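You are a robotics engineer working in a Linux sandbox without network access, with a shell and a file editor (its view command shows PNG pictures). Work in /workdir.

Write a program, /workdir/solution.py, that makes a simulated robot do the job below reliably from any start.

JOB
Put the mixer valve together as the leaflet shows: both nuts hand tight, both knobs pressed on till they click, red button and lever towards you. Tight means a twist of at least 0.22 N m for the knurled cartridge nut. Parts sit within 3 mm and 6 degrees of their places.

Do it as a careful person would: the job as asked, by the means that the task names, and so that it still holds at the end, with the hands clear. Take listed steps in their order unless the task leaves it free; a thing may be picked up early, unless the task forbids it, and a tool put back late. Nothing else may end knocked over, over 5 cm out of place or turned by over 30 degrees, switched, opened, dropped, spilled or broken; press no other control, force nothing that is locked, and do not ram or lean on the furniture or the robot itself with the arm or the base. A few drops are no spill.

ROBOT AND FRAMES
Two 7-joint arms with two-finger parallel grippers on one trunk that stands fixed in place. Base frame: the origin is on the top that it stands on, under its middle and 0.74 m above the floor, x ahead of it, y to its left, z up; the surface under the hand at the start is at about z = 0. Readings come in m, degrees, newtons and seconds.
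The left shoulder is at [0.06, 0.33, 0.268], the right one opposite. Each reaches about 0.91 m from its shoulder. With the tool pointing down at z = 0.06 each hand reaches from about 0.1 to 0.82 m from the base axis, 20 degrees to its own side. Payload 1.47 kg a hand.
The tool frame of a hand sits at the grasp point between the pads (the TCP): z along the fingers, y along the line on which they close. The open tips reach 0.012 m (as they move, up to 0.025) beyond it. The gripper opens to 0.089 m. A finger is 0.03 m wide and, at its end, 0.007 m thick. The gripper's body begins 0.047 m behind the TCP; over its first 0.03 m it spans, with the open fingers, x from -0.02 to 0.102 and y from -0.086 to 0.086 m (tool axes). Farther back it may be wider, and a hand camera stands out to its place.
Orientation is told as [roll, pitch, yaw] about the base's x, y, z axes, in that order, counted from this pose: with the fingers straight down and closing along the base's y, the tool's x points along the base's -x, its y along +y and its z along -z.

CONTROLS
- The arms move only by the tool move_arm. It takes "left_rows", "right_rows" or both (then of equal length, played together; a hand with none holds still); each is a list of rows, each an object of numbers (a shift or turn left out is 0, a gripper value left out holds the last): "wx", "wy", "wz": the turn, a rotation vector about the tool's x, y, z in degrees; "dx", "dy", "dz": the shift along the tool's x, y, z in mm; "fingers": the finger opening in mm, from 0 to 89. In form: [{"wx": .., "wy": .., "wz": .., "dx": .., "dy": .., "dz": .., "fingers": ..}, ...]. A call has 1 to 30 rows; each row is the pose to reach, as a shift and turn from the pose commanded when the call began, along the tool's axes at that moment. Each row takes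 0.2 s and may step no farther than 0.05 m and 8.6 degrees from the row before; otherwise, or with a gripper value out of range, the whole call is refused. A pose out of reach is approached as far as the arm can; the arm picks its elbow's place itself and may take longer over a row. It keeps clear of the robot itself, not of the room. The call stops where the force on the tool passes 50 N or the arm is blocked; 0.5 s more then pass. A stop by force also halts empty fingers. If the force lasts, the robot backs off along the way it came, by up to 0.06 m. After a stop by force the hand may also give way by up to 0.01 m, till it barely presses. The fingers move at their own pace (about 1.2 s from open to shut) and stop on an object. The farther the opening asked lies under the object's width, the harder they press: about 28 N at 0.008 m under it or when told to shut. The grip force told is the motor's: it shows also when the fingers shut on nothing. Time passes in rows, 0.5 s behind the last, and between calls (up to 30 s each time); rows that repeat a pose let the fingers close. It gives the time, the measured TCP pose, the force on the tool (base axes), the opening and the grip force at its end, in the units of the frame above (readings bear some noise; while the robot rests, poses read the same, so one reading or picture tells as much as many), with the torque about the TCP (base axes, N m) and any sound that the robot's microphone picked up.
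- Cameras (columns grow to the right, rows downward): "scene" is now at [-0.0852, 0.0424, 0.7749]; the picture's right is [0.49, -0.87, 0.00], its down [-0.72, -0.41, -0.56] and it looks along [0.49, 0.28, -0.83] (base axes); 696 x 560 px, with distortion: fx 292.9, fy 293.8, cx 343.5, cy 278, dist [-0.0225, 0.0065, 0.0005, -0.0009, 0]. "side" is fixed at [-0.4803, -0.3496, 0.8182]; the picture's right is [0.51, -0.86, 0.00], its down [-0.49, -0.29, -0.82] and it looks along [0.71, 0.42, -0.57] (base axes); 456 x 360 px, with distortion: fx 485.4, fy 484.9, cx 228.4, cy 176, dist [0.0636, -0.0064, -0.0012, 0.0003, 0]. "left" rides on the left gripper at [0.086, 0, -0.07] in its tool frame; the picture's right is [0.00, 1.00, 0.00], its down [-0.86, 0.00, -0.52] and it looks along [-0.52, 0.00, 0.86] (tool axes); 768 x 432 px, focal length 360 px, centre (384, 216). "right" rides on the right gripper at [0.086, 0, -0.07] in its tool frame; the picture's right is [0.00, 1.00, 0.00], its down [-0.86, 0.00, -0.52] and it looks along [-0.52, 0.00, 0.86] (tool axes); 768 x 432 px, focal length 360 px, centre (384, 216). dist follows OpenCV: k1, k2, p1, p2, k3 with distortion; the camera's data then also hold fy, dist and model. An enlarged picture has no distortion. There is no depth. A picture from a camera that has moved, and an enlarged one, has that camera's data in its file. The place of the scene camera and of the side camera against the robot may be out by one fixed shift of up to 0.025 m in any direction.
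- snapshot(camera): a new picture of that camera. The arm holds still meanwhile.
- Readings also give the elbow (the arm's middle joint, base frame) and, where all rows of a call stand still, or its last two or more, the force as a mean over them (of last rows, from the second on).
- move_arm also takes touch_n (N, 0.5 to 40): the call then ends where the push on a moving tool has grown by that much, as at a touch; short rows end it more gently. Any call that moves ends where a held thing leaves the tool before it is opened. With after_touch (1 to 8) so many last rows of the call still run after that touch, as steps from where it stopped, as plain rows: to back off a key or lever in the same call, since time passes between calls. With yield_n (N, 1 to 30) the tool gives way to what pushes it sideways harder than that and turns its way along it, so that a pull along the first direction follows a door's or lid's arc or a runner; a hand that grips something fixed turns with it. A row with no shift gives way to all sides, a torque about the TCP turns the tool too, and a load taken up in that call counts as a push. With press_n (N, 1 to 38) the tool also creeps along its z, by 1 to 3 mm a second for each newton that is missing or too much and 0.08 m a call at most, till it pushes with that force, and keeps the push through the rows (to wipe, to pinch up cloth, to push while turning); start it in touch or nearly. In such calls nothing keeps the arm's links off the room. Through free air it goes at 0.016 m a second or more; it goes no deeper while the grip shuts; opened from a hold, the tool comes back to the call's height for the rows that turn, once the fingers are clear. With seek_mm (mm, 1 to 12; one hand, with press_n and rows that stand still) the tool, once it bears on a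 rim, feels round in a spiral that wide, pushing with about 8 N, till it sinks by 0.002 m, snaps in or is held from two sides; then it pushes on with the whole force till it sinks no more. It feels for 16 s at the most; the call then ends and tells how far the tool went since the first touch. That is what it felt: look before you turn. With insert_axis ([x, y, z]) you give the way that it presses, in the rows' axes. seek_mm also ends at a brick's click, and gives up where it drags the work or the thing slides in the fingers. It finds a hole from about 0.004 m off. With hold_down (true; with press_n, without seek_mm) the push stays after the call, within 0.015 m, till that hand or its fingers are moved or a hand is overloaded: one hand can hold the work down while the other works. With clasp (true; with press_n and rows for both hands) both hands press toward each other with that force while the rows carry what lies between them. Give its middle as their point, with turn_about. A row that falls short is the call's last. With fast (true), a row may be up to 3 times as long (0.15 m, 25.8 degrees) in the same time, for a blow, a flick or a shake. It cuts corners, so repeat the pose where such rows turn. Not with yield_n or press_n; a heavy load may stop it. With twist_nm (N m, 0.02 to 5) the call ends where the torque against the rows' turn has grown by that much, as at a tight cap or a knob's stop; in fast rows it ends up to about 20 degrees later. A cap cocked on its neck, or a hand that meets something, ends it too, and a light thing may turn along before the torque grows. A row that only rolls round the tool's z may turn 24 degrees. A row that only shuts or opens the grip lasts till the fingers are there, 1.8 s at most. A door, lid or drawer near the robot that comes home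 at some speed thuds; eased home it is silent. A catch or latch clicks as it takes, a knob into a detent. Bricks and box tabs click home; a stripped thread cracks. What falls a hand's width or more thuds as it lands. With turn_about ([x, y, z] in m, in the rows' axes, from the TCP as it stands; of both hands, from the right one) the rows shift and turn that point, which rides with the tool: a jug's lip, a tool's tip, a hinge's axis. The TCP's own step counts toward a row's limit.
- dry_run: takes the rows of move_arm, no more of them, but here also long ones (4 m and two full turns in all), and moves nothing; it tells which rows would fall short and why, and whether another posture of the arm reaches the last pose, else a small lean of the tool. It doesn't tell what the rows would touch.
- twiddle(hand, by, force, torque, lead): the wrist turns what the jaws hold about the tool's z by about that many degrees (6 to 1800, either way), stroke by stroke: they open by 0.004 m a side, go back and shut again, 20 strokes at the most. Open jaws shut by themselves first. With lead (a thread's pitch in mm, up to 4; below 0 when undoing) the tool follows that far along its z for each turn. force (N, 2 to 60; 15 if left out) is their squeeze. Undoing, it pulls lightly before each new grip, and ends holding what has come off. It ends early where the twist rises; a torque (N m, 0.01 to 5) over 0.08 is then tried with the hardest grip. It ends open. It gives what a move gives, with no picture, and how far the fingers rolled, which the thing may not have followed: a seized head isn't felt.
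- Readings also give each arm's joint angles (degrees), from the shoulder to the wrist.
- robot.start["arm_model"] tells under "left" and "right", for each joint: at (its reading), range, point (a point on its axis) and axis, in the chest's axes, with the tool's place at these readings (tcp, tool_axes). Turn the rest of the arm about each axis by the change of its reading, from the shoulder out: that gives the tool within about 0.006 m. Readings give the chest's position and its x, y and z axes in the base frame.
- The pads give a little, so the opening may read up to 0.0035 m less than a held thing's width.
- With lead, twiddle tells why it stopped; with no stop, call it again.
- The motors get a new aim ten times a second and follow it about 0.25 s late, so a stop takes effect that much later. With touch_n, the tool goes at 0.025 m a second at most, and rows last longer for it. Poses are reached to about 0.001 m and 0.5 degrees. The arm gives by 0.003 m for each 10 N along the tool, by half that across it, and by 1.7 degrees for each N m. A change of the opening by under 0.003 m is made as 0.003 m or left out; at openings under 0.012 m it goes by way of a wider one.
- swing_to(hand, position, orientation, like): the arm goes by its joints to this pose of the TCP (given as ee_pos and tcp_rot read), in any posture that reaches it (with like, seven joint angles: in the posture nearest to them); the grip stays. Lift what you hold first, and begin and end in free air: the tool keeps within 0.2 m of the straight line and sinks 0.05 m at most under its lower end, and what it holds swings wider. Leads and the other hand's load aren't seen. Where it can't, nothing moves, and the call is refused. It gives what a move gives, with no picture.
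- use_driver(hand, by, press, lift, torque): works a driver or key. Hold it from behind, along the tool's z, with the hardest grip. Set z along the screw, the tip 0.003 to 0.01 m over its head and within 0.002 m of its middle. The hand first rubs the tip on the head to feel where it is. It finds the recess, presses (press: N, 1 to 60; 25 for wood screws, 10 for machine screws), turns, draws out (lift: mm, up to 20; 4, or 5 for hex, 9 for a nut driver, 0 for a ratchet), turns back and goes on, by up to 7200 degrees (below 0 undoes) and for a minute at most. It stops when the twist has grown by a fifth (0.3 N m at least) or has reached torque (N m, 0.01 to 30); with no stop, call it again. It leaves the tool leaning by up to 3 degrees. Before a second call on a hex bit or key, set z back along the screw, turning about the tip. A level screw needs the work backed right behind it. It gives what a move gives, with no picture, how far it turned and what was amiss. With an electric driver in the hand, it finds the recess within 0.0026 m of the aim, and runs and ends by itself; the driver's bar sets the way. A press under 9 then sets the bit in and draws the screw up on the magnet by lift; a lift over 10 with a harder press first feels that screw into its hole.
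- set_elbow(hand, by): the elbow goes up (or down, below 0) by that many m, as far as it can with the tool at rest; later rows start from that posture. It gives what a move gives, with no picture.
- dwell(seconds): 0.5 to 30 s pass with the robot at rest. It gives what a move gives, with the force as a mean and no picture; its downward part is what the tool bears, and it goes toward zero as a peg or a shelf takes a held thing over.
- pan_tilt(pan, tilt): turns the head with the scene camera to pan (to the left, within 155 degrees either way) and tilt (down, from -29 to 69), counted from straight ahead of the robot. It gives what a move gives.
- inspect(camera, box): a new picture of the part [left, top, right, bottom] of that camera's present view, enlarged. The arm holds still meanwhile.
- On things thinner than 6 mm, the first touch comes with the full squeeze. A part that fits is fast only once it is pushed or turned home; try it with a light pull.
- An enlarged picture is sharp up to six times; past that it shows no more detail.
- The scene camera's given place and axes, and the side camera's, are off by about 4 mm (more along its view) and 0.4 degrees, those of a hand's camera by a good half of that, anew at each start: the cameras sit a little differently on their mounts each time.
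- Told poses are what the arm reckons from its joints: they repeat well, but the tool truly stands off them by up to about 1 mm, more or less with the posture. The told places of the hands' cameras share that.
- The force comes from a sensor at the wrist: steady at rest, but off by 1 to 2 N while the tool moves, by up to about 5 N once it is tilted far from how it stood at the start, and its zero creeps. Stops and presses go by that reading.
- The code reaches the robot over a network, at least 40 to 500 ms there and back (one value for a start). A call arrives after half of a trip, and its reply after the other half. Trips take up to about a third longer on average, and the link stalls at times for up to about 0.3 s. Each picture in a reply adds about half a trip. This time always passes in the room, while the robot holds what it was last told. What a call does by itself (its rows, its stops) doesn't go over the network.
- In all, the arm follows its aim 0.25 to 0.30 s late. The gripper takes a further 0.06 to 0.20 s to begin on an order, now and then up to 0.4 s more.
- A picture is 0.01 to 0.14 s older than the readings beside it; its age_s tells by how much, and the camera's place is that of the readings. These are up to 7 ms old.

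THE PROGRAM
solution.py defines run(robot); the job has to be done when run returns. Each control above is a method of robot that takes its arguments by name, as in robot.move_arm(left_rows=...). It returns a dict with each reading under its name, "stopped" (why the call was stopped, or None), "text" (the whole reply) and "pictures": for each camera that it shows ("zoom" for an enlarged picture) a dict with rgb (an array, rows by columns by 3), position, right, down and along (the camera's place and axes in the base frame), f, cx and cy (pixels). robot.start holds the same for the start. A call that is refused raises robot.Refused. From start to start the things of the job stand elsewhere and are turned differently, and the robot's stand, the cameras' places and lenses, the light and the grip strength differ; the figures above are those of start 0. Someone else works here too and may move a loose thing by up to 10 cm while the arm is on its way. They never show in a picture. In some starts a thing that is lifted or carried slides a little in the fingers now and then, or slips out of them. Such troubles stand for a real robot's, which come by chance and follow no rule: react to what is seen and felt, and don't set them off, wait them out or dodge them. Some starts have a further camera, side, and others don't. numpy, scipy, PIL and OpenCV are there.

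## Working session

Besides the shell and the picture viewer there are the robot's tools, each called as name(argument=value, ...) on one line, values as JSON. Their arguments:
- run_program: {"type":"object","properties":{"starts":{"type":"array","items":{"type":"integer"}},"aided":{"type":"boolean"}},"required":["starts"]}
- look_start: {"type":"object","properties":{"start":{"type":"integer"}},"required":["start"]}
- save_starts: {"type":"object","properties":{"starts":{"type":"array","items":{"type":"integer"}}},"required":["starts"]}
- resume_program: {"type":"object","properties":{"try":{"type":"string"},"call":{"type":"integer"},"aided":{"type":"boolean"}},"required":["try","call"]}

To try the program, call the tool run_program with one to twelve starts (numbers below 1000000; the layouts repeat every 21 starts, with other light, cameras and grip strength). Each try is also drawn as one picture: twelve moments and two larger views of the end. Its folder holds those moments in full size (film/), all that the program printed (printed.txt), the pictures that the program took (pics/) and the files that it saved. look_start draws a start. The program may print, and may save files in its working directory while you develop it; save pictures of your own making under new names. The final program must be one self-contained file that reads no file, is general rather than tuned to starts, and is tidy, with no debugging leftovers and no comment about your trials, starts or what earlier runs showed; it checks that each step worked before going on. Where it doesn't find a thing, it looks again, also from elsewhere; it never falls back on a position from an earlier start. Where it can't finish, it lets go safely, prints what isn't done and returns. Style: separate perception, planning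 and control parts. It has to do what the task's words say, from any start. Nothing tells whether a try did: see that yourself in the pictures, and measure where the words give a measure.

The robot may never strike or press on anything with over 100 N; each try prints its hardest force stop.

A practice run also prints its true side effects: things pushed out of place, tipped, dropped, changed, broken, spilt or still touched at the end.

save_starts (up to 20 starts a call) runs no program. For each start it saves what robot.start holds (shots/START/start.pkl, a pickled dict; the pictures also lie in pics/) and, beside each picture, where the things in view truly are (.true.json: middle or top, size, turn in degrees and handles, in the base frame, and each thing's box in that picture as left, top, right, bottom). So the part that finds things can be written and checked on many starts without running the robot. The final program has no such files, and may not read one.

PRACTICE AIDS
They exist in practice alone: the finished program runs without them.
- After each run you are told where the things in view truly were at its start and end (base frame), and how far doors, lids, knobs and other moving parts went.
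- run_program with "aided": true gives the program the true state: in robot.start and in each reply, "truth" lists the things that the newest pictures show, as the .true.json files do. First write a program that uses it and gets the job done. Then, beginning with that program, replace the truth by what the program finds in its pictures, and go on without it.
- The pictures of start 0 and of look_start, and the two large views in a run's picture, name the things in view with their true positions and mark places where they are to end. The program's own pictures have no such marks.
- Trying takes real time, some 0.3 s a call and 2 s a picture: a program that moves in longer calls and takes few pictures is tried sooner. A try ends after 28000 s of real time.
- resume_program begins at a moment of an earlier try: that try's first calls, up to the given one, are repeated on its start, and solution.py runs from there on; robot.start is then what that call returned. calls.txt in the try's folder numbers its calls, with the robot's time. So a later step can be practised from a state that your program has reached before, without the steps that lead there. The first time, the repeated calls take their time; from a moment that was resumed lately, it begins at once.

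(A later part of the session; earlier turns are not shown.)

run_program(starts=[4,7,9,10,12,15], aided=true)

```text
start 4: the program ran to its end; ended at 2239 s after 936 calls; force stops 0; side effects: bv flow nut was dropped, not set down; bv heat nut was dropped, not set down; bv heat knob was dropped, not set down; bv flow core was dropped, not set down; bv flow knob was dropped, not set down; picture: runs/027_start4/film.png
truly, at the start (base frame, m): white thermostatic cartridge middle [0.213, -0.148, 0.031], turned -20.0 degrees; chrome sleeve middle [0.602, 0.237, 0.023], turned 133.0 degrees; blue flow cartridge middle [0.393, 0.026, 0.031], turned -41.0 degrees; chrome sleeve middle [0.158, 0.054, 0.023], turned 27.0 degrees; red stop ring middle [0.618, 0.345, 0.005], turned 157.0 degrees; chrome face plate middle [0.234, 0.232, 0.011], turned -91.0 degrees; knurled cartridge nut middle [0.376, 0.293, 0.008], turned -115.0 degrees; temperature knob middle [0.431, 0.36, 0.015], turned 148.0 degrees; knurled cartridge nut middle [0.149, -0.137, 0.008], turned 56.0 degrees; lever knob middle [0.105, 0.145, 0.015], turned 164.0 degrees; leaflet middle [0.564, -0.05, 0.133], turned -126.0 degrees
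truly, at the end (base frame, m): white thermostatic cartridge middle [0.39, 0.136, 0.079], turned 114.0 degrees; chrome sleeve middle [0.391, 0.136, 0.071], turned 42.0 degrees; blue flow cartridge middle [0.331, 0.076, 0.079], turned 40.0 degrees; chrome sleeve middle [0.331, 0.077, 0.071], turned 169.0 degrees; red stop ring middle [0.39, 0.136, 0.091], turned 28.0 degrees; chrome face plate middle [0.361, 0.107, 0.073], turned -135.0 degrees; knurled cartridge nut middle [0.331, 0.076, 0.078], turned -62.0 degrees; temperature knob middle [0.388, 0.138, 0.111], turned -137.0 degrees; knurled cartridge nut middle [0.39, 0.136, 0.078], turned 154.0 degrees; lever knob middle [0.321, 0.086, 0.11], turned -135.0 degrees; leaflet middle [0.566, -0.052, 0.133], turned -127.0 degrees
s 91 down  137 down OK white 130; ss 241 down 279 fit Slipped('the blue cartridge slipped from the fingers')
ss 325 down OK blue 168; s430 fit Slipped('the cartridge nut slipped from the fingers')
sOK nut 86; ssOK nut 46; s 626 down OK ring 97; s816 insert Setback("the sleeve doesn't go on")
 816 down 926 insert Setback("the sleeve doesn't go on")
 926 down 957 fit Slipped('the sleeve slipped from the fingers')
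s1069 insert Setback("the sleeve doesn't go on")
 1069 down 1178 insert Setback("the sleeve doesn't go on")
 1178 down 1192 fit GiveUp('too long')

FAIL sleeve on the hot side too long t 1192.4
sssOK sleeve 84; s1296 travel Setback('there is no free way')
ssOK plate 68; s 1567 down 1698 fit Slipped('the temperature knob slipped from the fingers')
s 1788 down OK temperature 400; 1876 fit Slipped('the lever knob slipped from the fingers')
s 1953 down s 2080 down  2154 down OK lever 221; t 2239.3 real 4753 cpu 697

start 7: the program ran to its end; ended at 765 s after 343 calls; force stops 0; side effects: none; picture: runs/027_start7/film.png
truly, at the start (base frame, m): white thermostatic cartridge middle [0.208, 0.266, 0.031], turned 86.0 degrees; chrome sleeve middle [0.606, 0.299, 0.023], turned 126.0 degrees; blue flow cartridge middle [0.406, 0.475, 0.031], turned 144.0 degrees; chrome sleeve middle [0.123, 0.198, 0.023], turned -7.0 degrees; red stop ring middle [0.403, 0.258, 0.005], turned -97.0 degrees; chrome face plate middle [0.314, 0.393, 0.005], turned -38.0 degrees; knurled cartridge nut middle [0.579, 0.236, 0.008], turned -126.0 degrees; temperature knob middle [0.683, 0.384, 0.015], turned -111.0 degrees; knurled cartridge nut middle [0.125, 0.056, 0.008], turned 168.0 degrees; lever knob middle [0.157, -0.033, 0.015], turned -52.0 degrees; leaflet middle [0.593, 0.02, 0.133], turned -141.0 degrees
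truly, at the end (base frame, m): white thermostatic cartridge middle [0.426, 0.171, 0.079], turned -84.0 degrees; chrome sleeve middle [0.606, 0.299, 0.023], turned 126.0 degrees; blue flow cartridge middle [0.374, 0.219, 0.012], turned 147.0 degrees; chrome sleeve middle [0.123, 0.198, 0.023], turned -7.0 degrees; red stop ring middle [0.403, 0.258, 0.005], turned -97.0 degrees; chrome face plate middle [0.475, 0.447, 0.005], turned -75.0 degrees; knurled cartridge nut middle [0.579, 0.236, 0.008], turned -126.0 degrees; temperature knob middle [0.683, 0.384, 0.015], turned -111.0 degrees; knurled cartridge nut middle [0.125, 0.056, 0.008], turned 168.0 degrees; lever knob middle [0.157, -0.033, 0.015], turned -52.0 degrees; leaflet middle [0.593, 0.02, 0.133], turned -141.0 degrees
s 134 down  181 down OK white 199; 278 fit Slipped('the blue cartridge slipped from the fingers')
ss 332 down 365 fit Slipped('the blue cartridge slipped from the fingers')
ss436 fit Setback("the blue cartridge can't be reached")
ss467 fit Setback("the blue cartridge can't be reached")
ssss528 fit Setback("the blue cartridge can't be reached")
ss571 fit Setback("the blue cartridge can't be reached")
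s588 fit Setback("the blue cartridge can't be reached")
ss619 fit Setback("the blue cartridge can't be reached")
 645 down 651 set_down Slipped('the face plate slipped from the fingers')
sss708 fit Setback("the blue cartridge can't be reached")
ss755 fit Setback("the blue cartridge can't be reached")
755 carry_out GiveUp(Setback("the blue cartridge can't be reached"))

FAIL blue cartridge into the cold bore the blue cartridge can't be reached t 754.8
t 754.8 real 1417 cpu 266

start 9: the program ran to its end; ended at 2364 s after 890 calls; force stops 0; side effects: bv heat sleeve on the floor; picture: runs/027_start9/film.png
truly, at the start (base frame, m): white thermostatic cartridge middle [0.229, 0.128, 0.031], turned -66.0 degrees; chrome sleeve middle [0.586, 0.282, 0.023], turned -100.0 degrees; blue flow cartridge middle [0.701, 0.259, 0.031], turned -32.0 degrees; chrome sleeve middle [0.26, -0.043, 0.023], turned 123.0 degrees; red stop ring middle [0.593, 0.452, 0.005], turned 147.0 degrees; chrome face plate middle [0.312, 0.312, 0.011], turned -157.0 degrees; knurled cartridge nut middle [0.479, 0.378, 0.008], turned 127.0 degrees; temperature knob middle [0.53, 0.155, 0.015], turned -8.0 degrees; knurled cartridge nut middle [0.212, 0.206, 0.008], turned -83.0 degrees; lever knob middle [0.335, -0.216, 0.015], turned 106.0 degrees; leaflet middle [0.565, -0.029, 0.133], turned -136.0 degrees
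truly, at the end (base frame, m): white thermostatic cartridge middle [0.426, 0.171, 0.079], turned 31.0 degrees; chrome sleeve middle [-1.383, 2.147, -0.719], turned -45.0 degrees; blue flow cartridge middle [0.366, 0.112, 0.079], turned -24.0 degrees; chrome sleeve middle [0.425, 0.171, 0.071], turned 131.0 degrees; red stop ring middle [0.426, 0.171, 0.091], turned 65.0 degrees; chrome face plate middle [0.393, 0.142, 0.073], turned -137.0 degrees; knurled cartridge nut middle [0.426, 0.171, 0.078], turned 107.0 degrees; temperature knob middle [0.424, 0.173, 0.111], turned -138.0 degrees; knurled cartridge nut middle [0.366, 0.112, 0.078], turned -19.0 degrees; lever knob middle [0.356, 0.121, 0.11], turned -134.0 degrees; leaflet middle [0.566, -0.029, 0.133], turned -136.0 degrees
s 107 down OK white 150; s 275 down OK blue 103; 344 fit Slipped('the cartridge nut slipped from the fingers')
ssOK nut 59;  456 down  495 down sOK nut 42; s 621 down OK ring 68; sssOK sleeve 62; sssss829 travel Setback('there is no free way')
ssssss 994 down ssssssssssssssssssss1311 fit GiveUp("I can't find the sleeve")

FAIL sleeve on the cold side I can't find the sleeve t 1311.3
ssOK plate 67; ss1446 fit Slipped('the temperature knob slipped from the fingers')
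s 1480 down 1514 travel Slipped('the temperature knob slipped from the fingers')
sssssssssssssss 2242 down OK temperature 0; 2315 travel Slipped('the lever knob slipped from the fingers')
sOK lever 0; t 2363.7 real 4709 cpu 1150

start 10: the program ran to its end; ended at 660 s after 293 calls; force stops 0; side effects: none; picture: runs/027_start10/film.png
truly, at the start (base frame, m): white thermostatic cartridge middle [0.16, 0.109, 0.031], turned -11.0 degrees; chrome sleeve middle [0.589, 0.275, 0.023], turned 110.0 degrees; blue flow cartridge middle [0.461, 0.328, 0.031], turned 102.0 degrees; chrome sleeve middle [0.222, 0.246, 0.023], turned 51.0 degrees; red stop ring middle [0.643, 0.397, 0.005], turned 119.0 degrees; chrome face plate middle [0.29, 0.33, 0.012], turned -56.0 degrees; knurled cartridge nut middle [0.498, 0.379, 0.008], turned -70.0 degrees; temperature knob middle [0.704, 0.276, 0.015], turned -40.0 degrees; knurled cartridge nut middle [0.225, 0.041, 0.008], turned -95.0 degrees; lever knob middle [0.169, -0.08, 0.015], turned 101.0 degrees; leaflet middle [0.472, -0.089, 0.133], turned -116.0 degrees
truly, at the end (base frame, m): white thermostatic cartridge middle [0.426, 0.171, 0.079], turned 103.0 degrees; chrome sleeve middle [0.589, 0.275, 0.023], turned 110.0 degrees; blue flow cartridge middle [0.406, 0.037, 0.012], turned 154.0 degrees; chrome sleeve middle [0.214, 0.253, 0.023], turned 50.0 degrees; red stop ring middle [0.643, 0.397, 0.005], turned 119.0 degrees; chrome face plate middle [0.275, -0.092, 0.005], turned -105.0 degrees; knurled cartridge nut middle [0.498, 0.379, 0.008], turned -70.0 degrees; temperature knob middle [0.704, 0.276, 0.015], turned -40.0 degrees; knurled cartridge nut middle [0.225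, 0.041, 0.008], turned -95.0 degrees; lever knob middle [0.169, -0.08, 0.015], turned 101.0 degrees; leaflet middle [0.472, -0.089, 0.133], turned -116.0 degrees
ss 126 down  171 down OK white 162; sss291 fit Setback("the blue cartridge can't be reached")
s348 fit Setback('the fingers missed the blue cartridge')
354 fit Setback("the blue cartridge can't be reached")
ss394 fit Setback("the blue cartridge can't be reached")
sss443 fit Setback("the blue cartridge can't be reached")
ss472 fit Setback("the blue cartridge can't be reached")
s 512 down s537 fit Setback("the blue cartridge can't be reached")
ss595 fit Setback('the fingers missed the blue cartridge')
s646 fit Setback('the fingers missed the blue cartridge')
649 fit Setback("the blue cartridge can't be reached")
s659 fit GiveUp('too long')

FAIL blue cartridge into the cold bore too long t 659.2
t 659.2 real 1208 cpu 234

start 12: the program ran to its end; ended at 448 s after 245 calls; force stops 0; side effects: bv flow core on the floor; picture: runs/027_start12/film.png
truly, at the start (base frame, m): white thermostatic cartridge middle [0.254, 0.044, 0.031], turned -48.0 degrees; chrome sleeve middle [0.667, 0.29, 0.023], turned -113.0 degrees; blue flow cartridge middle [0.578, 0.293, 0.031], turned 7.0 degrees; chrome sleeve middle [0.152, 0.034, 0.023], turned 68.0 degrees; red stop ring middle [0.291, 0.329, 0.005], turned 140.0 degrees; chrome face plate middle [0.24, 0.222, 0.012], turned -45.0 degrees; knurled cartridge nut middle [0.413, 0.317, 0.008], turned 173.0 degrees; temperature knob middle [0.568, 0.388, 0.015], turned -42.0 degrees; knurled cartridge nut middle [0.261, -0.058, 0.008], turned -113.0 degrees; lever knob middle [0.208, 0.128, 0.015], turned 45.0 degrees; leaflet middle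 [0.55, 0.006, 0.133], turned -130.0 degrees
truly, at the end (base frame, m): white thermostatic cartridge middle [0.426, 0.171, 0.079], turned 10.0 degrees; chrome sleeve middle [0.667, 0.29, 0.023], turned -113.0 degrees; blue flow cartridge middle [-0.518, -0.191, -0.728], turned 156.0 degrees; chrome sleeve middle [0.152, 0.034, 0.023], turned 68.0 degrees; red stop ring middle [0.291, 0.329, 0.005], turned 140.0 degrees; chrome face plate middle [0.24, 0.222, 0.012], turned -45.0 degrees; knurled cartridge nut middle [0.413, 0.317, 0.008], turned 173.0 degrees; temperature knob middle [0.569, 0.389, 0.015], turned -41.0 degrees; knurled cartridge nut middle [0.261, -0.058, 0.008], turned -113.0 degrees; lever knob middle [0.209, 0.13, 0.015], turned 56.0 degrees
s 121 down 149 travel Setback("the right arm can't go that way")
 149 down OK white 147; ssssssssssssss322 travel Setback('there is no free way')
sssssssssssssssssss447 fit GiveUp("I can't find the blue cartridge")

FAIL blue cartridge into the cold bore I can't find the blue cartridge t 447.0
t 447.0 real 925 cpu 165

start 15: the program ran to its end; ended at 621 s after 345 calls; force stops 0; side effects: none; picture: runs/027_start15/film.png
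truly, at the start (base frame, m): white thermostatic cartridge middle [0.223, 0.081, 0.031], turned 157.0 degrees; chrome sleeve middle [0.52, 0.345, 0.023], turned -179.0 degrees; blue flow cartridge middle [0.315, 0.339, 0.031], turned 67.0 degrees; chrome sleeve middle [0.343, -0.031, 0.023], turned -7.0 degrees; chrome face plate middle [0.212, 0.34, 0.013], turned 138.0 degrees; knurled cartridge nut middle [0.559, 0.215, 0.008], turned 6.0 degrees; temperature knob middle [0.692, 0.288, 0.015], turned 140.0 degrees; knurled cartridge nut middle [0.207, 0.208, 0.008], turned -10.0 degrees; lever knob middle [0.232, -0.019, 0.015], turned -85.0 degrees; leaflet middle [0.545, -0.061, 0.133], turned -138.0 degrees
truly, at the end (base frame, m): white thermostatic cartridge middle [0.425, 0.171, 0.079], turned 144.0 degrees; chrome sleeve middle [0.52, 0.345, 0.023], turned -179.0 degrees; blue flow cartridge middle [0.022, 0.054, 0.012], turned 69.0 degrees; chrome sleeve middle [0.343, -0.031, 0.023], turned -7.0 degrees; red stop ring middle [0.2, 0.342, 0.005], turned -55.0 degrees; chrome face plate middle [0.235, -0.135, 0.005], turned -135.0 degrees; knurled cartridge nut middle [0.559, 0.215, 0.008], turned 6.0 degrees; temperature knob middle [0.692, 0.288, 0.015], turned 140.0 degrees; knurled cartridge nut middle [0.207, 0.209, 0.008], turned -11.0 degrees; lever knob middle [0.232, -0.019, 0.015], turned -85.0 degrees
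s 100 down  136 down OK white 134; 200 fit Slipped('the blue cartridge slipped from the fingers')
s 237 down sss321 fit Setback("the blue cartridge can't be reached")
s346 fit Setback("the blue cartridge can't be reached")
ss370 fit Setback("the blue cartridge can't be reached")
ssss426 fit Setback("the blue cartridge can't be reached")
ss451 fit Setback("the blue cartridge can't be reached")
s 477 down ss517 fit Setback("the blue cartridge can't be reached")
s540 fit Setback("the blue cartridge can't be reached")
sss576 fit Setback("the blue cartridge can't be reached")
ss598 fit Setback("the blue cartridge can't be reached")
s619 fit Setback("the blue cartridge can't be reached")
619 carry_out GiveUp(Setback("the blue cartridge can't be reached"))

FAIL blue cartridge into the cold bore the blue cartridge can't be reached t 618.6
t 618.6 real 1284 cpu 220
```

```bash
cd /workdir; ls; wc -l src/*.py; ls runs 2>/dev/null | tail -20
```

```text
__pycache__
explib.py
main.py
pics
runs
shots
solution.py
src
start0
tools
valves.pkl
   110 src/a_geometry.py
   267 src/b_shapes.py
   233 src/c_vision.py
   445 src/d_find.py
   126 src/e_kin.py
   222 src/f_world.py
   368 src/g_plan.py
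   149 src/h_arm.py
   584 src/i_job.py
  2504 total
024_start118
024_start119
024_start132
024_start134
024_start137
025_start0
025_start11
025_start14
025_start16
025_start2
025_start3
026_start11
026_start16
026_start2
027_start10
027_start12
027_start15
027_start4
027_start7
027_start9
```

```bash
cd /workdir; cat src/i_job.py
```

```text
# =============================================================================
# The job: keeping track of the bench
# =============================================================================


def persist(action, tries):
    """Repeats an action until it goes without a setback."""
    for _ in range(tries):
        try:
            return action()
        except Setback as setback:
            reason = setback
    raise GiveUp(reason)


def window_round(part):
    return shift(*part.middle[:2]), 165, 165


def within(window, points):
    return (abs(apply(inv(window[0]), points)[..., :2]) < np.array(window[1:]) - 10).all(-1)


class Lookout:
    """Uses the cameras to learn where things are, and moves the arms for that."""

    def __init__(self, robot):
        self.robot = robot
        self.arms = [Arm(robot, "left"), Arm(robot, "right")]
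        self.world = World(self.arms, *self.find_station())
        self.wanted = [step.kind for step in STEPS]
        self.astray = set()  # kinds of which a part may lie in any stance
        self.phantoms = []  # parts that turned out not to be there
        self.spots = self.chances = None  # places on the bench, and how likely a missing part is at each

    # -- moving about ---------------------------------------------------------

    def travel(self, approach):
        """Brings an arm to the top of an approach; the other one steps aside."""
        if approach is None:
            raise Setback("no arm can get there")
        routes = plan_travel(self.world, approach)
        if routes is None:
            approach.arm.shunned.append(approach.angles)
            raise Setback("there is no free way")
        self.world.other(approach.arm).follow(routes[0])
        approach.arm.follow(routes[1])
        return approach.arm

    def park(self, arm, merit):
        for rest in rests(self.world, arm, merit)[:4]:
            route = plan_route(self.world, arm, rest, 25)
            if route is not None:
                return arm.follow(route)

    # -- the fixed cameras ----------------------------------------------------

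    def mosaic(self, camera):
        """A fixed camera's whole view, from nine enlarged parts."""
        extent = as_view(self.robot.start["pictures"][camera]).extent
        corners = [np.array([column, row]) * extent * 0.325 for row in range(3) for column in range(3)]
        boxes = [np.r_[corner, corner + 0.35 * extent].astype(int).tolist() for corner in corners]
        tiles = [as_view(self.robot.inspect(camera=camera, box=box)["pictures"]["zoom"]) for box in boxes]
        view = stitch(tiles, tiles[4].focal)
        view.wood = wood_tones(view, level_grid(shift(230), 150, 250, 5))
        return view

    def wide_views(self):
        yield self.mosaic("scene")
        if "side" in self.robot.start["pictures"]:
            yield self.mosaic("side")
        pan, tilt = self.robot.start["head pan, tilt"]
        for aside in (-35, 35, 0):
            self.robot.pan_tilt(pan=pan + aside, tilt=tilt)
            for arm in self.arms:
                arm.glide(turn(z=-4 * arm.kin.side) @ shift(z=30) @ arm.pose, touch_n=8)
            yield self.mosaic("scene")

    def find_station(self):
        """The poses of the valve, the leaflet and the wall."""
        for view in self.wide_views():
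            score, valve = find_valve(view)
            if score > SURE:
                score, leaflet = find_leaflet(view, valve)
                if score > LIKELY:
                    return valve, leaflet, find_wall(view, valve, leaflet)
        raise GiveUp("I can't see the valve and its leaflet")

    def overview(self):
        """Looks over the whole bench with the scene camera, past the arms."""
        eye = place(camera_pose(self.robot.start["pictures"]["scene"]))
        shares = self.chances / self.chances.sum()
        for arm in self.arms:
            self.park(arm, lambda stack: np.array([-900 * shares @ behind_balls(eye, self.spots, b) for b in stack]))
        view = align_to_valve(self.mosaic("scene"), self.world.valve)
        score, leaflet = find_leaflet(view, self.world.valve)
        if score > SURE:
            self.world.leaflet = leaflet
        self.observe(view, self.bench())

    # -- the hands' cameras ---------------------------------------------------

    def calibrate(self, arm):
        """Measures the empty valve from three sides, which also tells how the hand's camera sits."""
        world, views = self.world, []
        for wrist in sorted([-110, 0, 110], reverse=arm.angles[6] > 0):
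            self.travel(plan_valve_view(world, arm, wrist))
            if not views:
                view = arm.look()
                arm.lens.wood = view.wood = wood_tones(view, level_grid(world.valve, 300, 200, 5))
                score, valve = find_valve_closely(view, world.valve)
                if score < 0.28:
                    raise Setback("the valve isn't where it seemed to be")
            views.append(arm.look(apply(valve, [0, 0, 60]), 52 + 38 * abs(arm.pose[:3, 0] @ valve[:3, 0])))
        error, valve = fit_mount(views, valve)
        if np.median([score_of(view.posed(view.pose @ error), VALVE_TOP, valve) for view in views]) < LIKELY:
            raise Setback("the pictures of the valve don't agree")
        arm.mount, arm.valve = arm.mount @ error, valve
        correction = valve @ inv(world.valve)
        world.valve, world.leaflet, world.wall = valve, correction @ world.leaflet, correction @ world.wall

    def prepare(self):
        for arm in self.arms:
            persist(lambda: self.calibrate(arm), 4)
        spots = level_grid(self.world.valve @ shift(y=-40), 625, 400, 25, 10).reshape(-1, 3)
        self.spots = spots[room_round(np.c_[spots, np.zeros(len(spots))], self.world.fixtures()) > 5]
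        self.chances = np.exp(-(norm(self.spots - place(self.world.valve), axis=1) / 450) ** 4)
        persist(self.overview, 3)

    def bench(self):
        """The window in which parts are looked for: its middle and its half sides."""
        return (self.world.valve @ shift(y=-50), *((640, 410) if self.astray else (510, 345)))

    def observe(self, view, window, expected=()):
        """Brings the list of loose parts up to date within a window, where some may be expected."""
        def visible(points):
            near_enough = norm(points - view.eye, axis=-1) < view.focal / 0.5
            return view.covers(view.project(points)) & near_enough & world.visible(view.eye, points)

        def in_sight(part):
            return visible(apply(part.pose, part.kind.body.corners)).mean()

        def credible(found):
            for part, phantom in itertools.product(found, self.phantoms):
                if part.kind is phantom.kind and norm(part.middle - phantom.middle) < 30:
                    part.score *= 0.87
            return [part for part in found if part.score > LIKELY and in_sight(part) > 0.5]

        world, grid, screens = self.world, level_grid(*window, 3), self.world.screens()
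        kinds = [kind for kind in KINDS if kind in self.wanted]
        seen = credible([part for kind in kinds for part in find_standing(view, kind, grid, visible)])
        for kind in [kind for kind in kinds if kind in self.astray]:
            others = [p for p in best_apart(seen + world.loose, self.wanted) if p.kind is not kind]
            bare = partial(world.bare, view.eye, parts=[p for p in others if p.score > CONVINCING])
            hints = [np.r_[p.middle[:2], p.bottom * (p.bottom > 30)] for p in expected if p.kind is kind]
            for part in find_strays(view, kind, grid, visible, bare, screens, hints):
                seen += credible([part])
                convincing = [p for p in seen if p.kind is kind and p.score > CONVINCING]
                if len(best_apart(convincing, self.wanted)) == self.wanted.count(kind):
                    break
        for part in world.loose:
            if within(window, part.middle) and in_sight(part) > 0.6:
                if part.score > TRUSTED and not any(overlap(part, other) for other in seen):
                    self.suspect(part.middle, 110)
                part.score *= 0.62 if in_sight(part) > 0.95 else 0.85
        world.loose = best_apart([part for part in world.loose + seen if part.score > LIKELY], self.wanted)
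        self.chances[within(window, self.spots) & visible(self.spots)] *= 0.15

    def examine(self, arm, part):
        """Looks closely at a part under the hand; gives it anew, or None if it isn't there."""
        world, kind = self.world, part.kind
        world.loose = [other for other in world.loose if other is not part]
        self.observe(arm.look(), window_round(part), [part])
        guesses = [other for other in world.loose if other.kind is kind and norm(other.middle - part.middle) < 30]
        world.loose = [other for other in world.loose if other not in guesses]
        if kind in self.astray or all(guess.score < part.score for guess in guesses):
            guesses.append(part)
        neighbours = [other.shape for other in world.loose if apart(other.pose, part.pose) < 120]
        screens = world.screens() + world.trunk() + neighbours
        view = arm.look(guesses[0].middle, kind.body.size + (22 if kind in self.astray else 8))
        fit = max((refind(view, guess, screens) for guess in guesses),
                  key=lambda fit: evidence(view, *fit.shape, fit.score, screens))
        if fit.score > SURE:
            world.loose = [other for other in world.loose if not overlap(other, fit)] + [fit]
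            return fit
        self.refute(part)
        return None

    def inspect_seat(self, arm, step):
        """The step's part on or over its seat, or None; where it doesn't look right, it looks from other sides."""
        world, kind = self.world, step.kind
        home, eyes, fits = Part(kind, step.seat(world.valve)), [], []
        for _ in range(3):
            arm = arm or self.travel(plan_part_view(world, home, eyes))
            seat = step.seat(arm.valve)
            view = arm.look(apply(seat, kind.body.middle) + 8 * UP, kind.body.size + 18)
            fits.append(find_on_seat(view, kind, seat, world.screens(arm.valve)))
            fits[-1].pose = world.valve @ inv(arm.valve) @ fits[-1].pose
            if fits[-1].score > 0.65 and step.holds(world.valve, fits[-1]):
                break
            arm, eyes = None, eyes + [view.eye]
        world.loose = [part for part in world.loose if part.kind is not kind or apart(part.pose, home.pose) > 20]
        fit = max(fits, key=lambda fit: fit.score + 0.1 * step.holds(world.valve, fit))
        if fit.score < 0.6:
            return None
        world.loose.append(fit)
        return fit

    def refute(self, part):
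        """Notes that a part isn't where it seemed to be."""
        self.world.loose = [other for other in self.world.loose if other is not part]
        self.phantoms.append(part)
        if part.score > TRUSTED:
            self.suspect(part.middle, 110)

    def suspect(self, point, spread):
        """Notes that a part has gone missing near a point."""
        distance = norm((self.spots - point)[:, :2], axis=1) / spread
        self.chances = np.maximum(self.chances, 0.01) + np.exp(-distance ** 2) + 0.15 * np.exp(-distance / 1.5)

    def search(self):
        """Takes one more look at where a missing part is likeliest to be."""
        arm = self.travel(plan_search_view(self.world, self.spots, self.chances * within(self.bench(), self.spots)))
        self.observe(arm.look(), self.bench())

    def known(self, kind):
        return [part for part in self.world.loose if part.kind is kind]


# =============================================================================
# The job: handling the parts
# =============================================================================

TOUCH = 4.0  # N


class Handler:
    """Finds parts, takes them, and sets them down to turn them over or to make room."""

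    def __init__(self, lookout):
        self.lookout, self.world = lookout, lookout.world
        self.looks = 0  # spent on searching since a part was last taken

    def grasp(self, approach, part):
        """Goes down an approach, closes on the part and lifts it."""
        arm, kind = approach.arm, part.kind
        arm.grip(approach.width + SPARE)
        if arm.glide(approach.low @ shift(z=-45), touch_n=TOUCH) and arm.glide(approach.low, 4, touch_n=TOUCH):
            arm.grip(0)
            if abs(arm.opening - approach.width) < 2.5:
                hold = inv(arm.pose) @ squared(part)
                arm.load, arm.span = Part(kind, shift(y=-apply(hold, kind.core.middle)[1]) @ hold), arm.opening
                self.world.loose.remove(part)
            else:
                arm.grip(approach.width + SPARE)
        elif not arm.stopped:
            arm.shunned.append(approach.angles)
            arm.glide(approach.high, 15)
            raise Setback(f"the {arm.hand} hand falls short of the {kind.name}")
        if arm.load and (tilt_of(arm.pose) < 170 or part.bottom > 30):
            arm.glide(shift(z=20 if part.bottom < 30 else max(20, HOVER - part.bottom)) @ arm.pose, 8)
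        if not arm.load or part.bottom < 30:
            arm.glide(approach.low @ shift(z=-BACK_OFF), 15)
        if not arm.load:
            self.lookout.refute(part)
            self.lookout.observe(arm.look(), window_round(part))
            raise Setback(f"the fingers missed the {kind.name}")

    def take(self, part, seat):
        """Looks at a part closely and takes it; gives the approach, or None if that didn't come about."""
        world, kind = self.world, part.kind
        approach = None if kind in self.lookout.astray else plan_grasp(world, part, seat)
        for looks in range(5):
            if approach:
                approach.arm.grip(approach.width + SPARE)
            arm = self.lookout.travel(approach or plan_part_view(world, part))
            part = self.lookout.examine(arm, part)
            if part is None:
                return None
            approach = looks > 1 and plan_grasp(world, part, seat, arms=[arm]) or plan_grasp(world, part, seat)
            if approach is None:
                return self.make_room(part)
            if approach.arm is arm and approach.at_hand:
                self.grasp(approach, part)
                return approach
        approach.arm.shunned.append(approach.angles)
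        raise Setback(f"the {kind.name} can't be reached")

    def make_room(self, part):
        """Moves away the neighbour that keeps the fingers from a part."""
        for other in sorted(self.world.loose, key=lambda p: norm(p.middle - part.middle))[1:4]:
            if plan_grasp(self.world, part, None, [other]) and plan_grasp(self.world, other, None):
                return self.move_aside(other, [part.middle])
        self.lookout.refute(part)
        raise Setback(f"the {part.kind.name} can't be reached")

    def move_aside(self, part, shunned):
        approach = self.take(part, None)
        if approach:
            self.set_down(approach.arm, shunned)

    def set_down(self, arm, shunned=()):
        """Sets the held part on a free spot, as near upright as the grip allows."""
        shunned = list(shunned)
        for _ in range(3):
            self.measure_load(arm)
            approach = plan_set_down(self.world, arm, shunned)
            self.lookout.travel(approach)
            planned = arm.load.pose
            self.measure_load(arm)
            low = approach.low @ planned @ inv(arm.load.pose)
            if arm.glide(shift(z=15) @ low, touch_n=TOUCH):
                arm.glide(shift(z=-10) @ low, 1.5, touch_n=TOUCH)
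            part = arm.held()
            if part.bottom < 7:
                arm.let_go(arm.span + SPARE)
                self.world.loose.append(settled(part))
                if tilt_of(part.pose) > 10 or tilt_of(arm.pose) < 170:
                    self.lookout.astray.add(part.kind)
                arm.glide(arm.pose @ shift(z=-BACK_OFF), 10)
                return
            arm.glide(approach.high)
            shunned.append(part.middle)
        raise Setback(f"there is no free spot for the {arm.load.kind.name}")

    def put_away(self, arm):
        """Gets rid of the held part: on a free spot, or else on what is under the hand."""
        try:
            self.set_down(arm)
        except Setback:
            if arm.load:
                arm.glide(shift(z=-arm.held().bottom - 5) @ arm.pose, 8, touch_n=TOUCH)
                arm.let_go(arm.span + SPARE)
                arm.glide(shift(z=BACK_OFF) @ arm.pose, 12)

    def measure_load(self, arm):
        part = arm.held()
        view = arm.look(part.middle, part.kind.body.size + 10)
        fit = find_in_hand(view, part, arm.pose, arm.opening)
        if fit.score > 0.35:
            arm.load = Part(part.kind, inv(arm.pose) @ fit.pose)

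    def find(self, kind):
        """A loose part of a kind. The longer it has to look for one, the weaker a match it follows up."""
        lookout = self.lookout
        for doubt in itertools.count():
            part = max(lookout.known(kind), key=lambda p: p.score + (p.bottom > 30 and p.score > TRUSTED), default=None)
            if part and part.score > TRUSTED - 0.07 * doubt:
                return part
            self.looks += 1
            if self.looks > 36:
                raise GiveUp(f"I can't find the {kind.name}")
            if self.looks > 5:
                lookout.astray.add(kind)
            if self.looks % 7 == 3 and self.looks > 7:
                lookout.phantoms.clear()
            if self.looks == 14 and kind is not PLATE and lookout.known(PLATE):  # it may lie under or on the plate
                plate = lookout.known(PLATE)[0]
                self.move_aside(plate, [plate.middle])
                lookout.suspect(plate.middle, 80)
            if self.looks % 7 == 3:
                lookout.overview()
            else:
                lookout.search()

    def fetch(self, kind, seat):
        """Gives an arm that holds a part in a grip that suits its seat."""
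        for _ in range(10):
            for arm in self.world.arms:
                if arm.load:
                    self.set_down(arm)
            approach = self.take(self.find(kind), seat)
            if approach and not approach.detours:
                self.looks = 0
                return approach.arm
        raise Setback(f"I can't get hold of the {kind.name}")


# =============================================================================
# The job: the leaflet's steps
# =============================================================================


@dataclass
class Step:
    name: str
    kind: Kind
    along: float  # where on the valve
    foot: float  # height of the part's foot when it is home
    rest: float  # ... when it is merely put on
    entry: float  # ... when it may first touch
    push: float = 5.0  # the force that puts it on, in N

    def seat(self, valve, foot=None):
        return valve @ shift(self.along, 0, self.foot if foot is None else foot)

    def holds(self, valve, part, foot=None):
        """Whether a part sits straight on the seat, no higher than it rests there or than a given height."""
        off = inv(self.seat(valve, self.rest if foot is None else foot)) @ squared(part)
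        straight = tilt_of(off) < 4.5 and (part.kind.turns == 1 or abs(yaw_of(off)) < 4)
        return part.kind is self.kind and straight and norm(off[:2, 3]) < 3.2 and off[2, 3] < 3


STEPS = (Step("white cartridge into the hot bore", WHITE, -BORE_X, 48, 48, 73, 14),
         Step("blue cartridge into the cold bore", FLOW, BORE_X, 48, 48, 73, 14),
         Step("nut on the hot side", NUTS, -BORE_X, 66, 70.3, 84),
         Step("nut on the cold side", NUTS, BORE_X, 66, 70.3, 84),
         Step("stop ring on the white cartridge", RING, -BORE_X, 82, 82, 91),
         Step("sleeve on the hot side", SLEEVES, -BORE_X, 48, 48, 83),
         Step("sleeve on the cold side", SLEEVES, BORE_X, 48, 48, 83),
         Step("face plate", PLATE, 0, 68, 68, 93),
         Step("temperature knob", KNOB, -BORE_X, 94, 95, 111, 10),
         Step("lever knob", LEVER, BORE_X, 94, 95, 111, 10))
NUT_PITCH = 1.5
NUT_TORQUE = 0.35  # N m; well above the 0.22 that counts as tight
GIVE = 0.7  # how far the arm yields, in mm for each N


class Fitter:
    """Fits the parts to the valve."""

    def __init__(self, lookout):
        self.lookout, self.world, self.handler = lookout, lookout.world, Handler(lookout)
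        self.dropped = None  # a part that fell and hasn't been looked for yet

    def aim(self, arm, step, foot):
        """The tool pose that puts the held part upright over its seat, with its foot at a height."""
        seat = step.seat(arm.valve, foot)
        if step.kind.turns == 1:
            seat = seat @ turn(z=yaw_of(inv(seat) @ arm.held().pose))
        return seat @ inv(arm.load.pose)

    def push(self, arm, step, pose):
        return arm.glide(shift(z=-4 - GIVE * step.push) @ pose, 2, touch_n=step.push)

    def insert(self, arm, step):
        """Lowers the held part until it rests where it belongs, and lets go of it."""
        self.lookout.travel(plan_placing(self.world, arm, step.kind, arm.load.pose, step.seat(arm.valve)))
        for attempt in range(4):
            self.handler.measure_load(arm)
            arm.glide(self.aim(arm, step, HOVER - 12), 8)
            if arm.glide(self.aim(arm, step, step.entry + 3), 5, touch_n=TOUCH):
                self.push(arm, step, self.aim(arm, step, step.rest))
            if attempt and arm.held().bottom > step.rest + 2:
                arm.play([{"dz": 0.0}] * 3, press_n=8, seek_mm=2 + attempt)
                self.push(arm, step, shift(z=step.rest - arm.held().bottom) @ arm.pose)
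            foot = arm.held().bottom
            if foot < step.rest + min(2 + attempt, 4):
                arm.let_go(step.kind.width + 9)
            arm.glide(shift(z=HOVER - foot) @ arm.pose, 12)
            if not arm.load:
                return
        raise Setback(f"the {step.kind.name} doesn't go on")

    def reach(self, part, tool, opening):
        """Brings a hand over a part on the valve; gives its approach to a tool pose in the valve's frame."""
        approach = plan_fastening(self.world, part, tool, opening)
        if approach:
            approach.arm.grip(opening)
        self.lookout.travel(approach)
        return approach

    def screw(self, step, nut):
        """Turns the nut down until it is tight; gives the arm. A nut that binds early is taken off again."""
        approach = self.reach(nut, step.seat(shift(), nut.bottom) @ top_grip(NUTS, 0), NUTS.width + SPARE)
        arm, turned_by, tight = approach.arm, 0.0, False
        if arm.glide(approach.low, 5, touch_n=TOUCH):
            while not tight and turned_by < 2000:
                angle, tight = arm.twiddle(720, NUT_PITCH, NUT_TORQUE)
                turned_by += max(angle, 90)
        early = tight and turned_by < 0.4 * 360 * (nut.bottom - step.foot - 1) / NUT_PITCH
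        if early:
            arm.twiddle(-turned_by - 360, -NUT_PITCH, 2 * NUT_TORQUE)
        arm.grip(NUTS.width + SPARE)
        arm.glide(shift(z=HOVER - step.foot) @ arm.pose, 12)
        if early or not tight:
            raise Setback("the nut doesn't run down")
        return arm

    def press(self, step, knob):
        """Presses on the knob's top with shut fingers, clear of its button, until it clicks; gives the arm."""
        top = step.seat(shift()) @ shift(0, 6, BARE_KNOB.high[2] + finger_reach(0)) @ DOWN
        approach = self.reach(knob, top, 0)
        arm = approach.arm
        arm.glide(shift(z=6) @ approach.low, 8, touch_n=TOUCH)
        for force in (24, 30, 36):
            if not any(a.clicked for a in self.world.arms):
                arm.glide(shift(z=-10 - GIVE * force) @ approach.low, 3, touch_n=force)
        home = any(a.clicked for a in self.world.arms) or arm.pose[2, 3] < approach.low[2, 3] + 1
        arm.glide(approach.high, 12)
        arm.grip(step.kind.width + SPARE)
        if not home:
            raise Setback(f"the {step.kind.name} doesn't click")
        return arm

    def track_down(self, step):
        """Looks for a part that fell: on the seats under it, then round about."""
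        lookout, part = self.lookout, self.dropped
        lookout.astray.add(part.kind)
        for arm in self.world.arms:
            arm.grip(70)
        for other in STEPS:
            if part.kind is step.kind is other.kind and other not in STEPS[:STEPS.index(step)] \
                    and apart(part.pose, other.seat(self.world.valve)) < 40:
                lookout.inspect_seat(None, other)
        self.dropped = None
        lookout.suspect(part.middle, 110)
        for _ in range(3):
            if len(lookout.known(part.kind)) < lookout.wanted.count(part.kind):
                lookout.search()

    def fit(self, step):
        """One attempt at a step, from whatever state the last one left."""
        lookout, valve = self.lookout, self.world.valve
        if self.dropped:
            self.track_down(step)
        part = next((part for part in lookout.known(step.kind) if step.holds(valve, part)), None)
        if part is None:
            arm = self.handler.fetch(step.kind, step.seat(valve))
            for each in self.world.arms:
                each.clicked = False
            self.insert(arm, step)
            part = self.confirm(arm, step, step.rest)
        if step.kind is NUTS:
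            part = self.confirm(self.screw(step, part), step, step.foot)
        elif step.kind in (KNOB, LEVER):
            part = self.confirm(self.press(step, part), step, step.foot)
        self.world.loose.remove(part)
        self.world.mounted.append(Part(step.kind, step.seat(valve)))
        lookout.wanted.remove(step.kind)

    def confirm(self, arm, step, foot):
        """The step's part, seen to sit on its seat with its foot at a height."""
        part = self.lookout.inspect_seat(arm, step)
        if part is None:
            self.dropped = Part(step.kind, step.seat(self.world.valve))
        if part is None or not step.holds(self.world.valve, part, foot):
            self.lookout.astray.add(step.kind)
            raise Setback(f"the {step.kind.name} isn't home")
        return part

    def carry_out(self, step):
        def attempt():
            try:
                self.fit(step)
            except Slipped as slip:
                self.dropped = slip.part
                raise

        persist(attempt, 12)
        for arm in self.world.arms:
            arm.shunned.clear()

    def withdraw(self):
        """Puts down what the hands still hold, and takes them clear of the valve."""
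        valve = np.array([[*apply(self.world.valve, [0, 0, 60]), 140]])

        def attempt():
            for arm in self.world.arms:
                if arm.load:
                    self.handler.put_away(arm)
                self.lookout.park(arm, lambda balls: np.minimum(ball_gaps(balls, valve), 120))

        persist(attempt, 4)


def run(robot):
    left, fitter = list(STEPS), None
    try:
        lookout = Lookout(robot)
        lookout.prepare()
        fitter = Fitter(lookout)
        while left:
            fitter.carry_out(left[0])
            left.pop(0)
    except (GiveUp, Setback) as reason:
        print(f"Stopped: {reason}. Not done: {', '.join(step.name for step in left)}.")
    try:
        if fitter:
            fitter.withdraw()
    except GiveUp as reason:
        print(f"The hands may not be clear: {reason}.")
    if not left:
        print("The mixer valve is assembled.")
```

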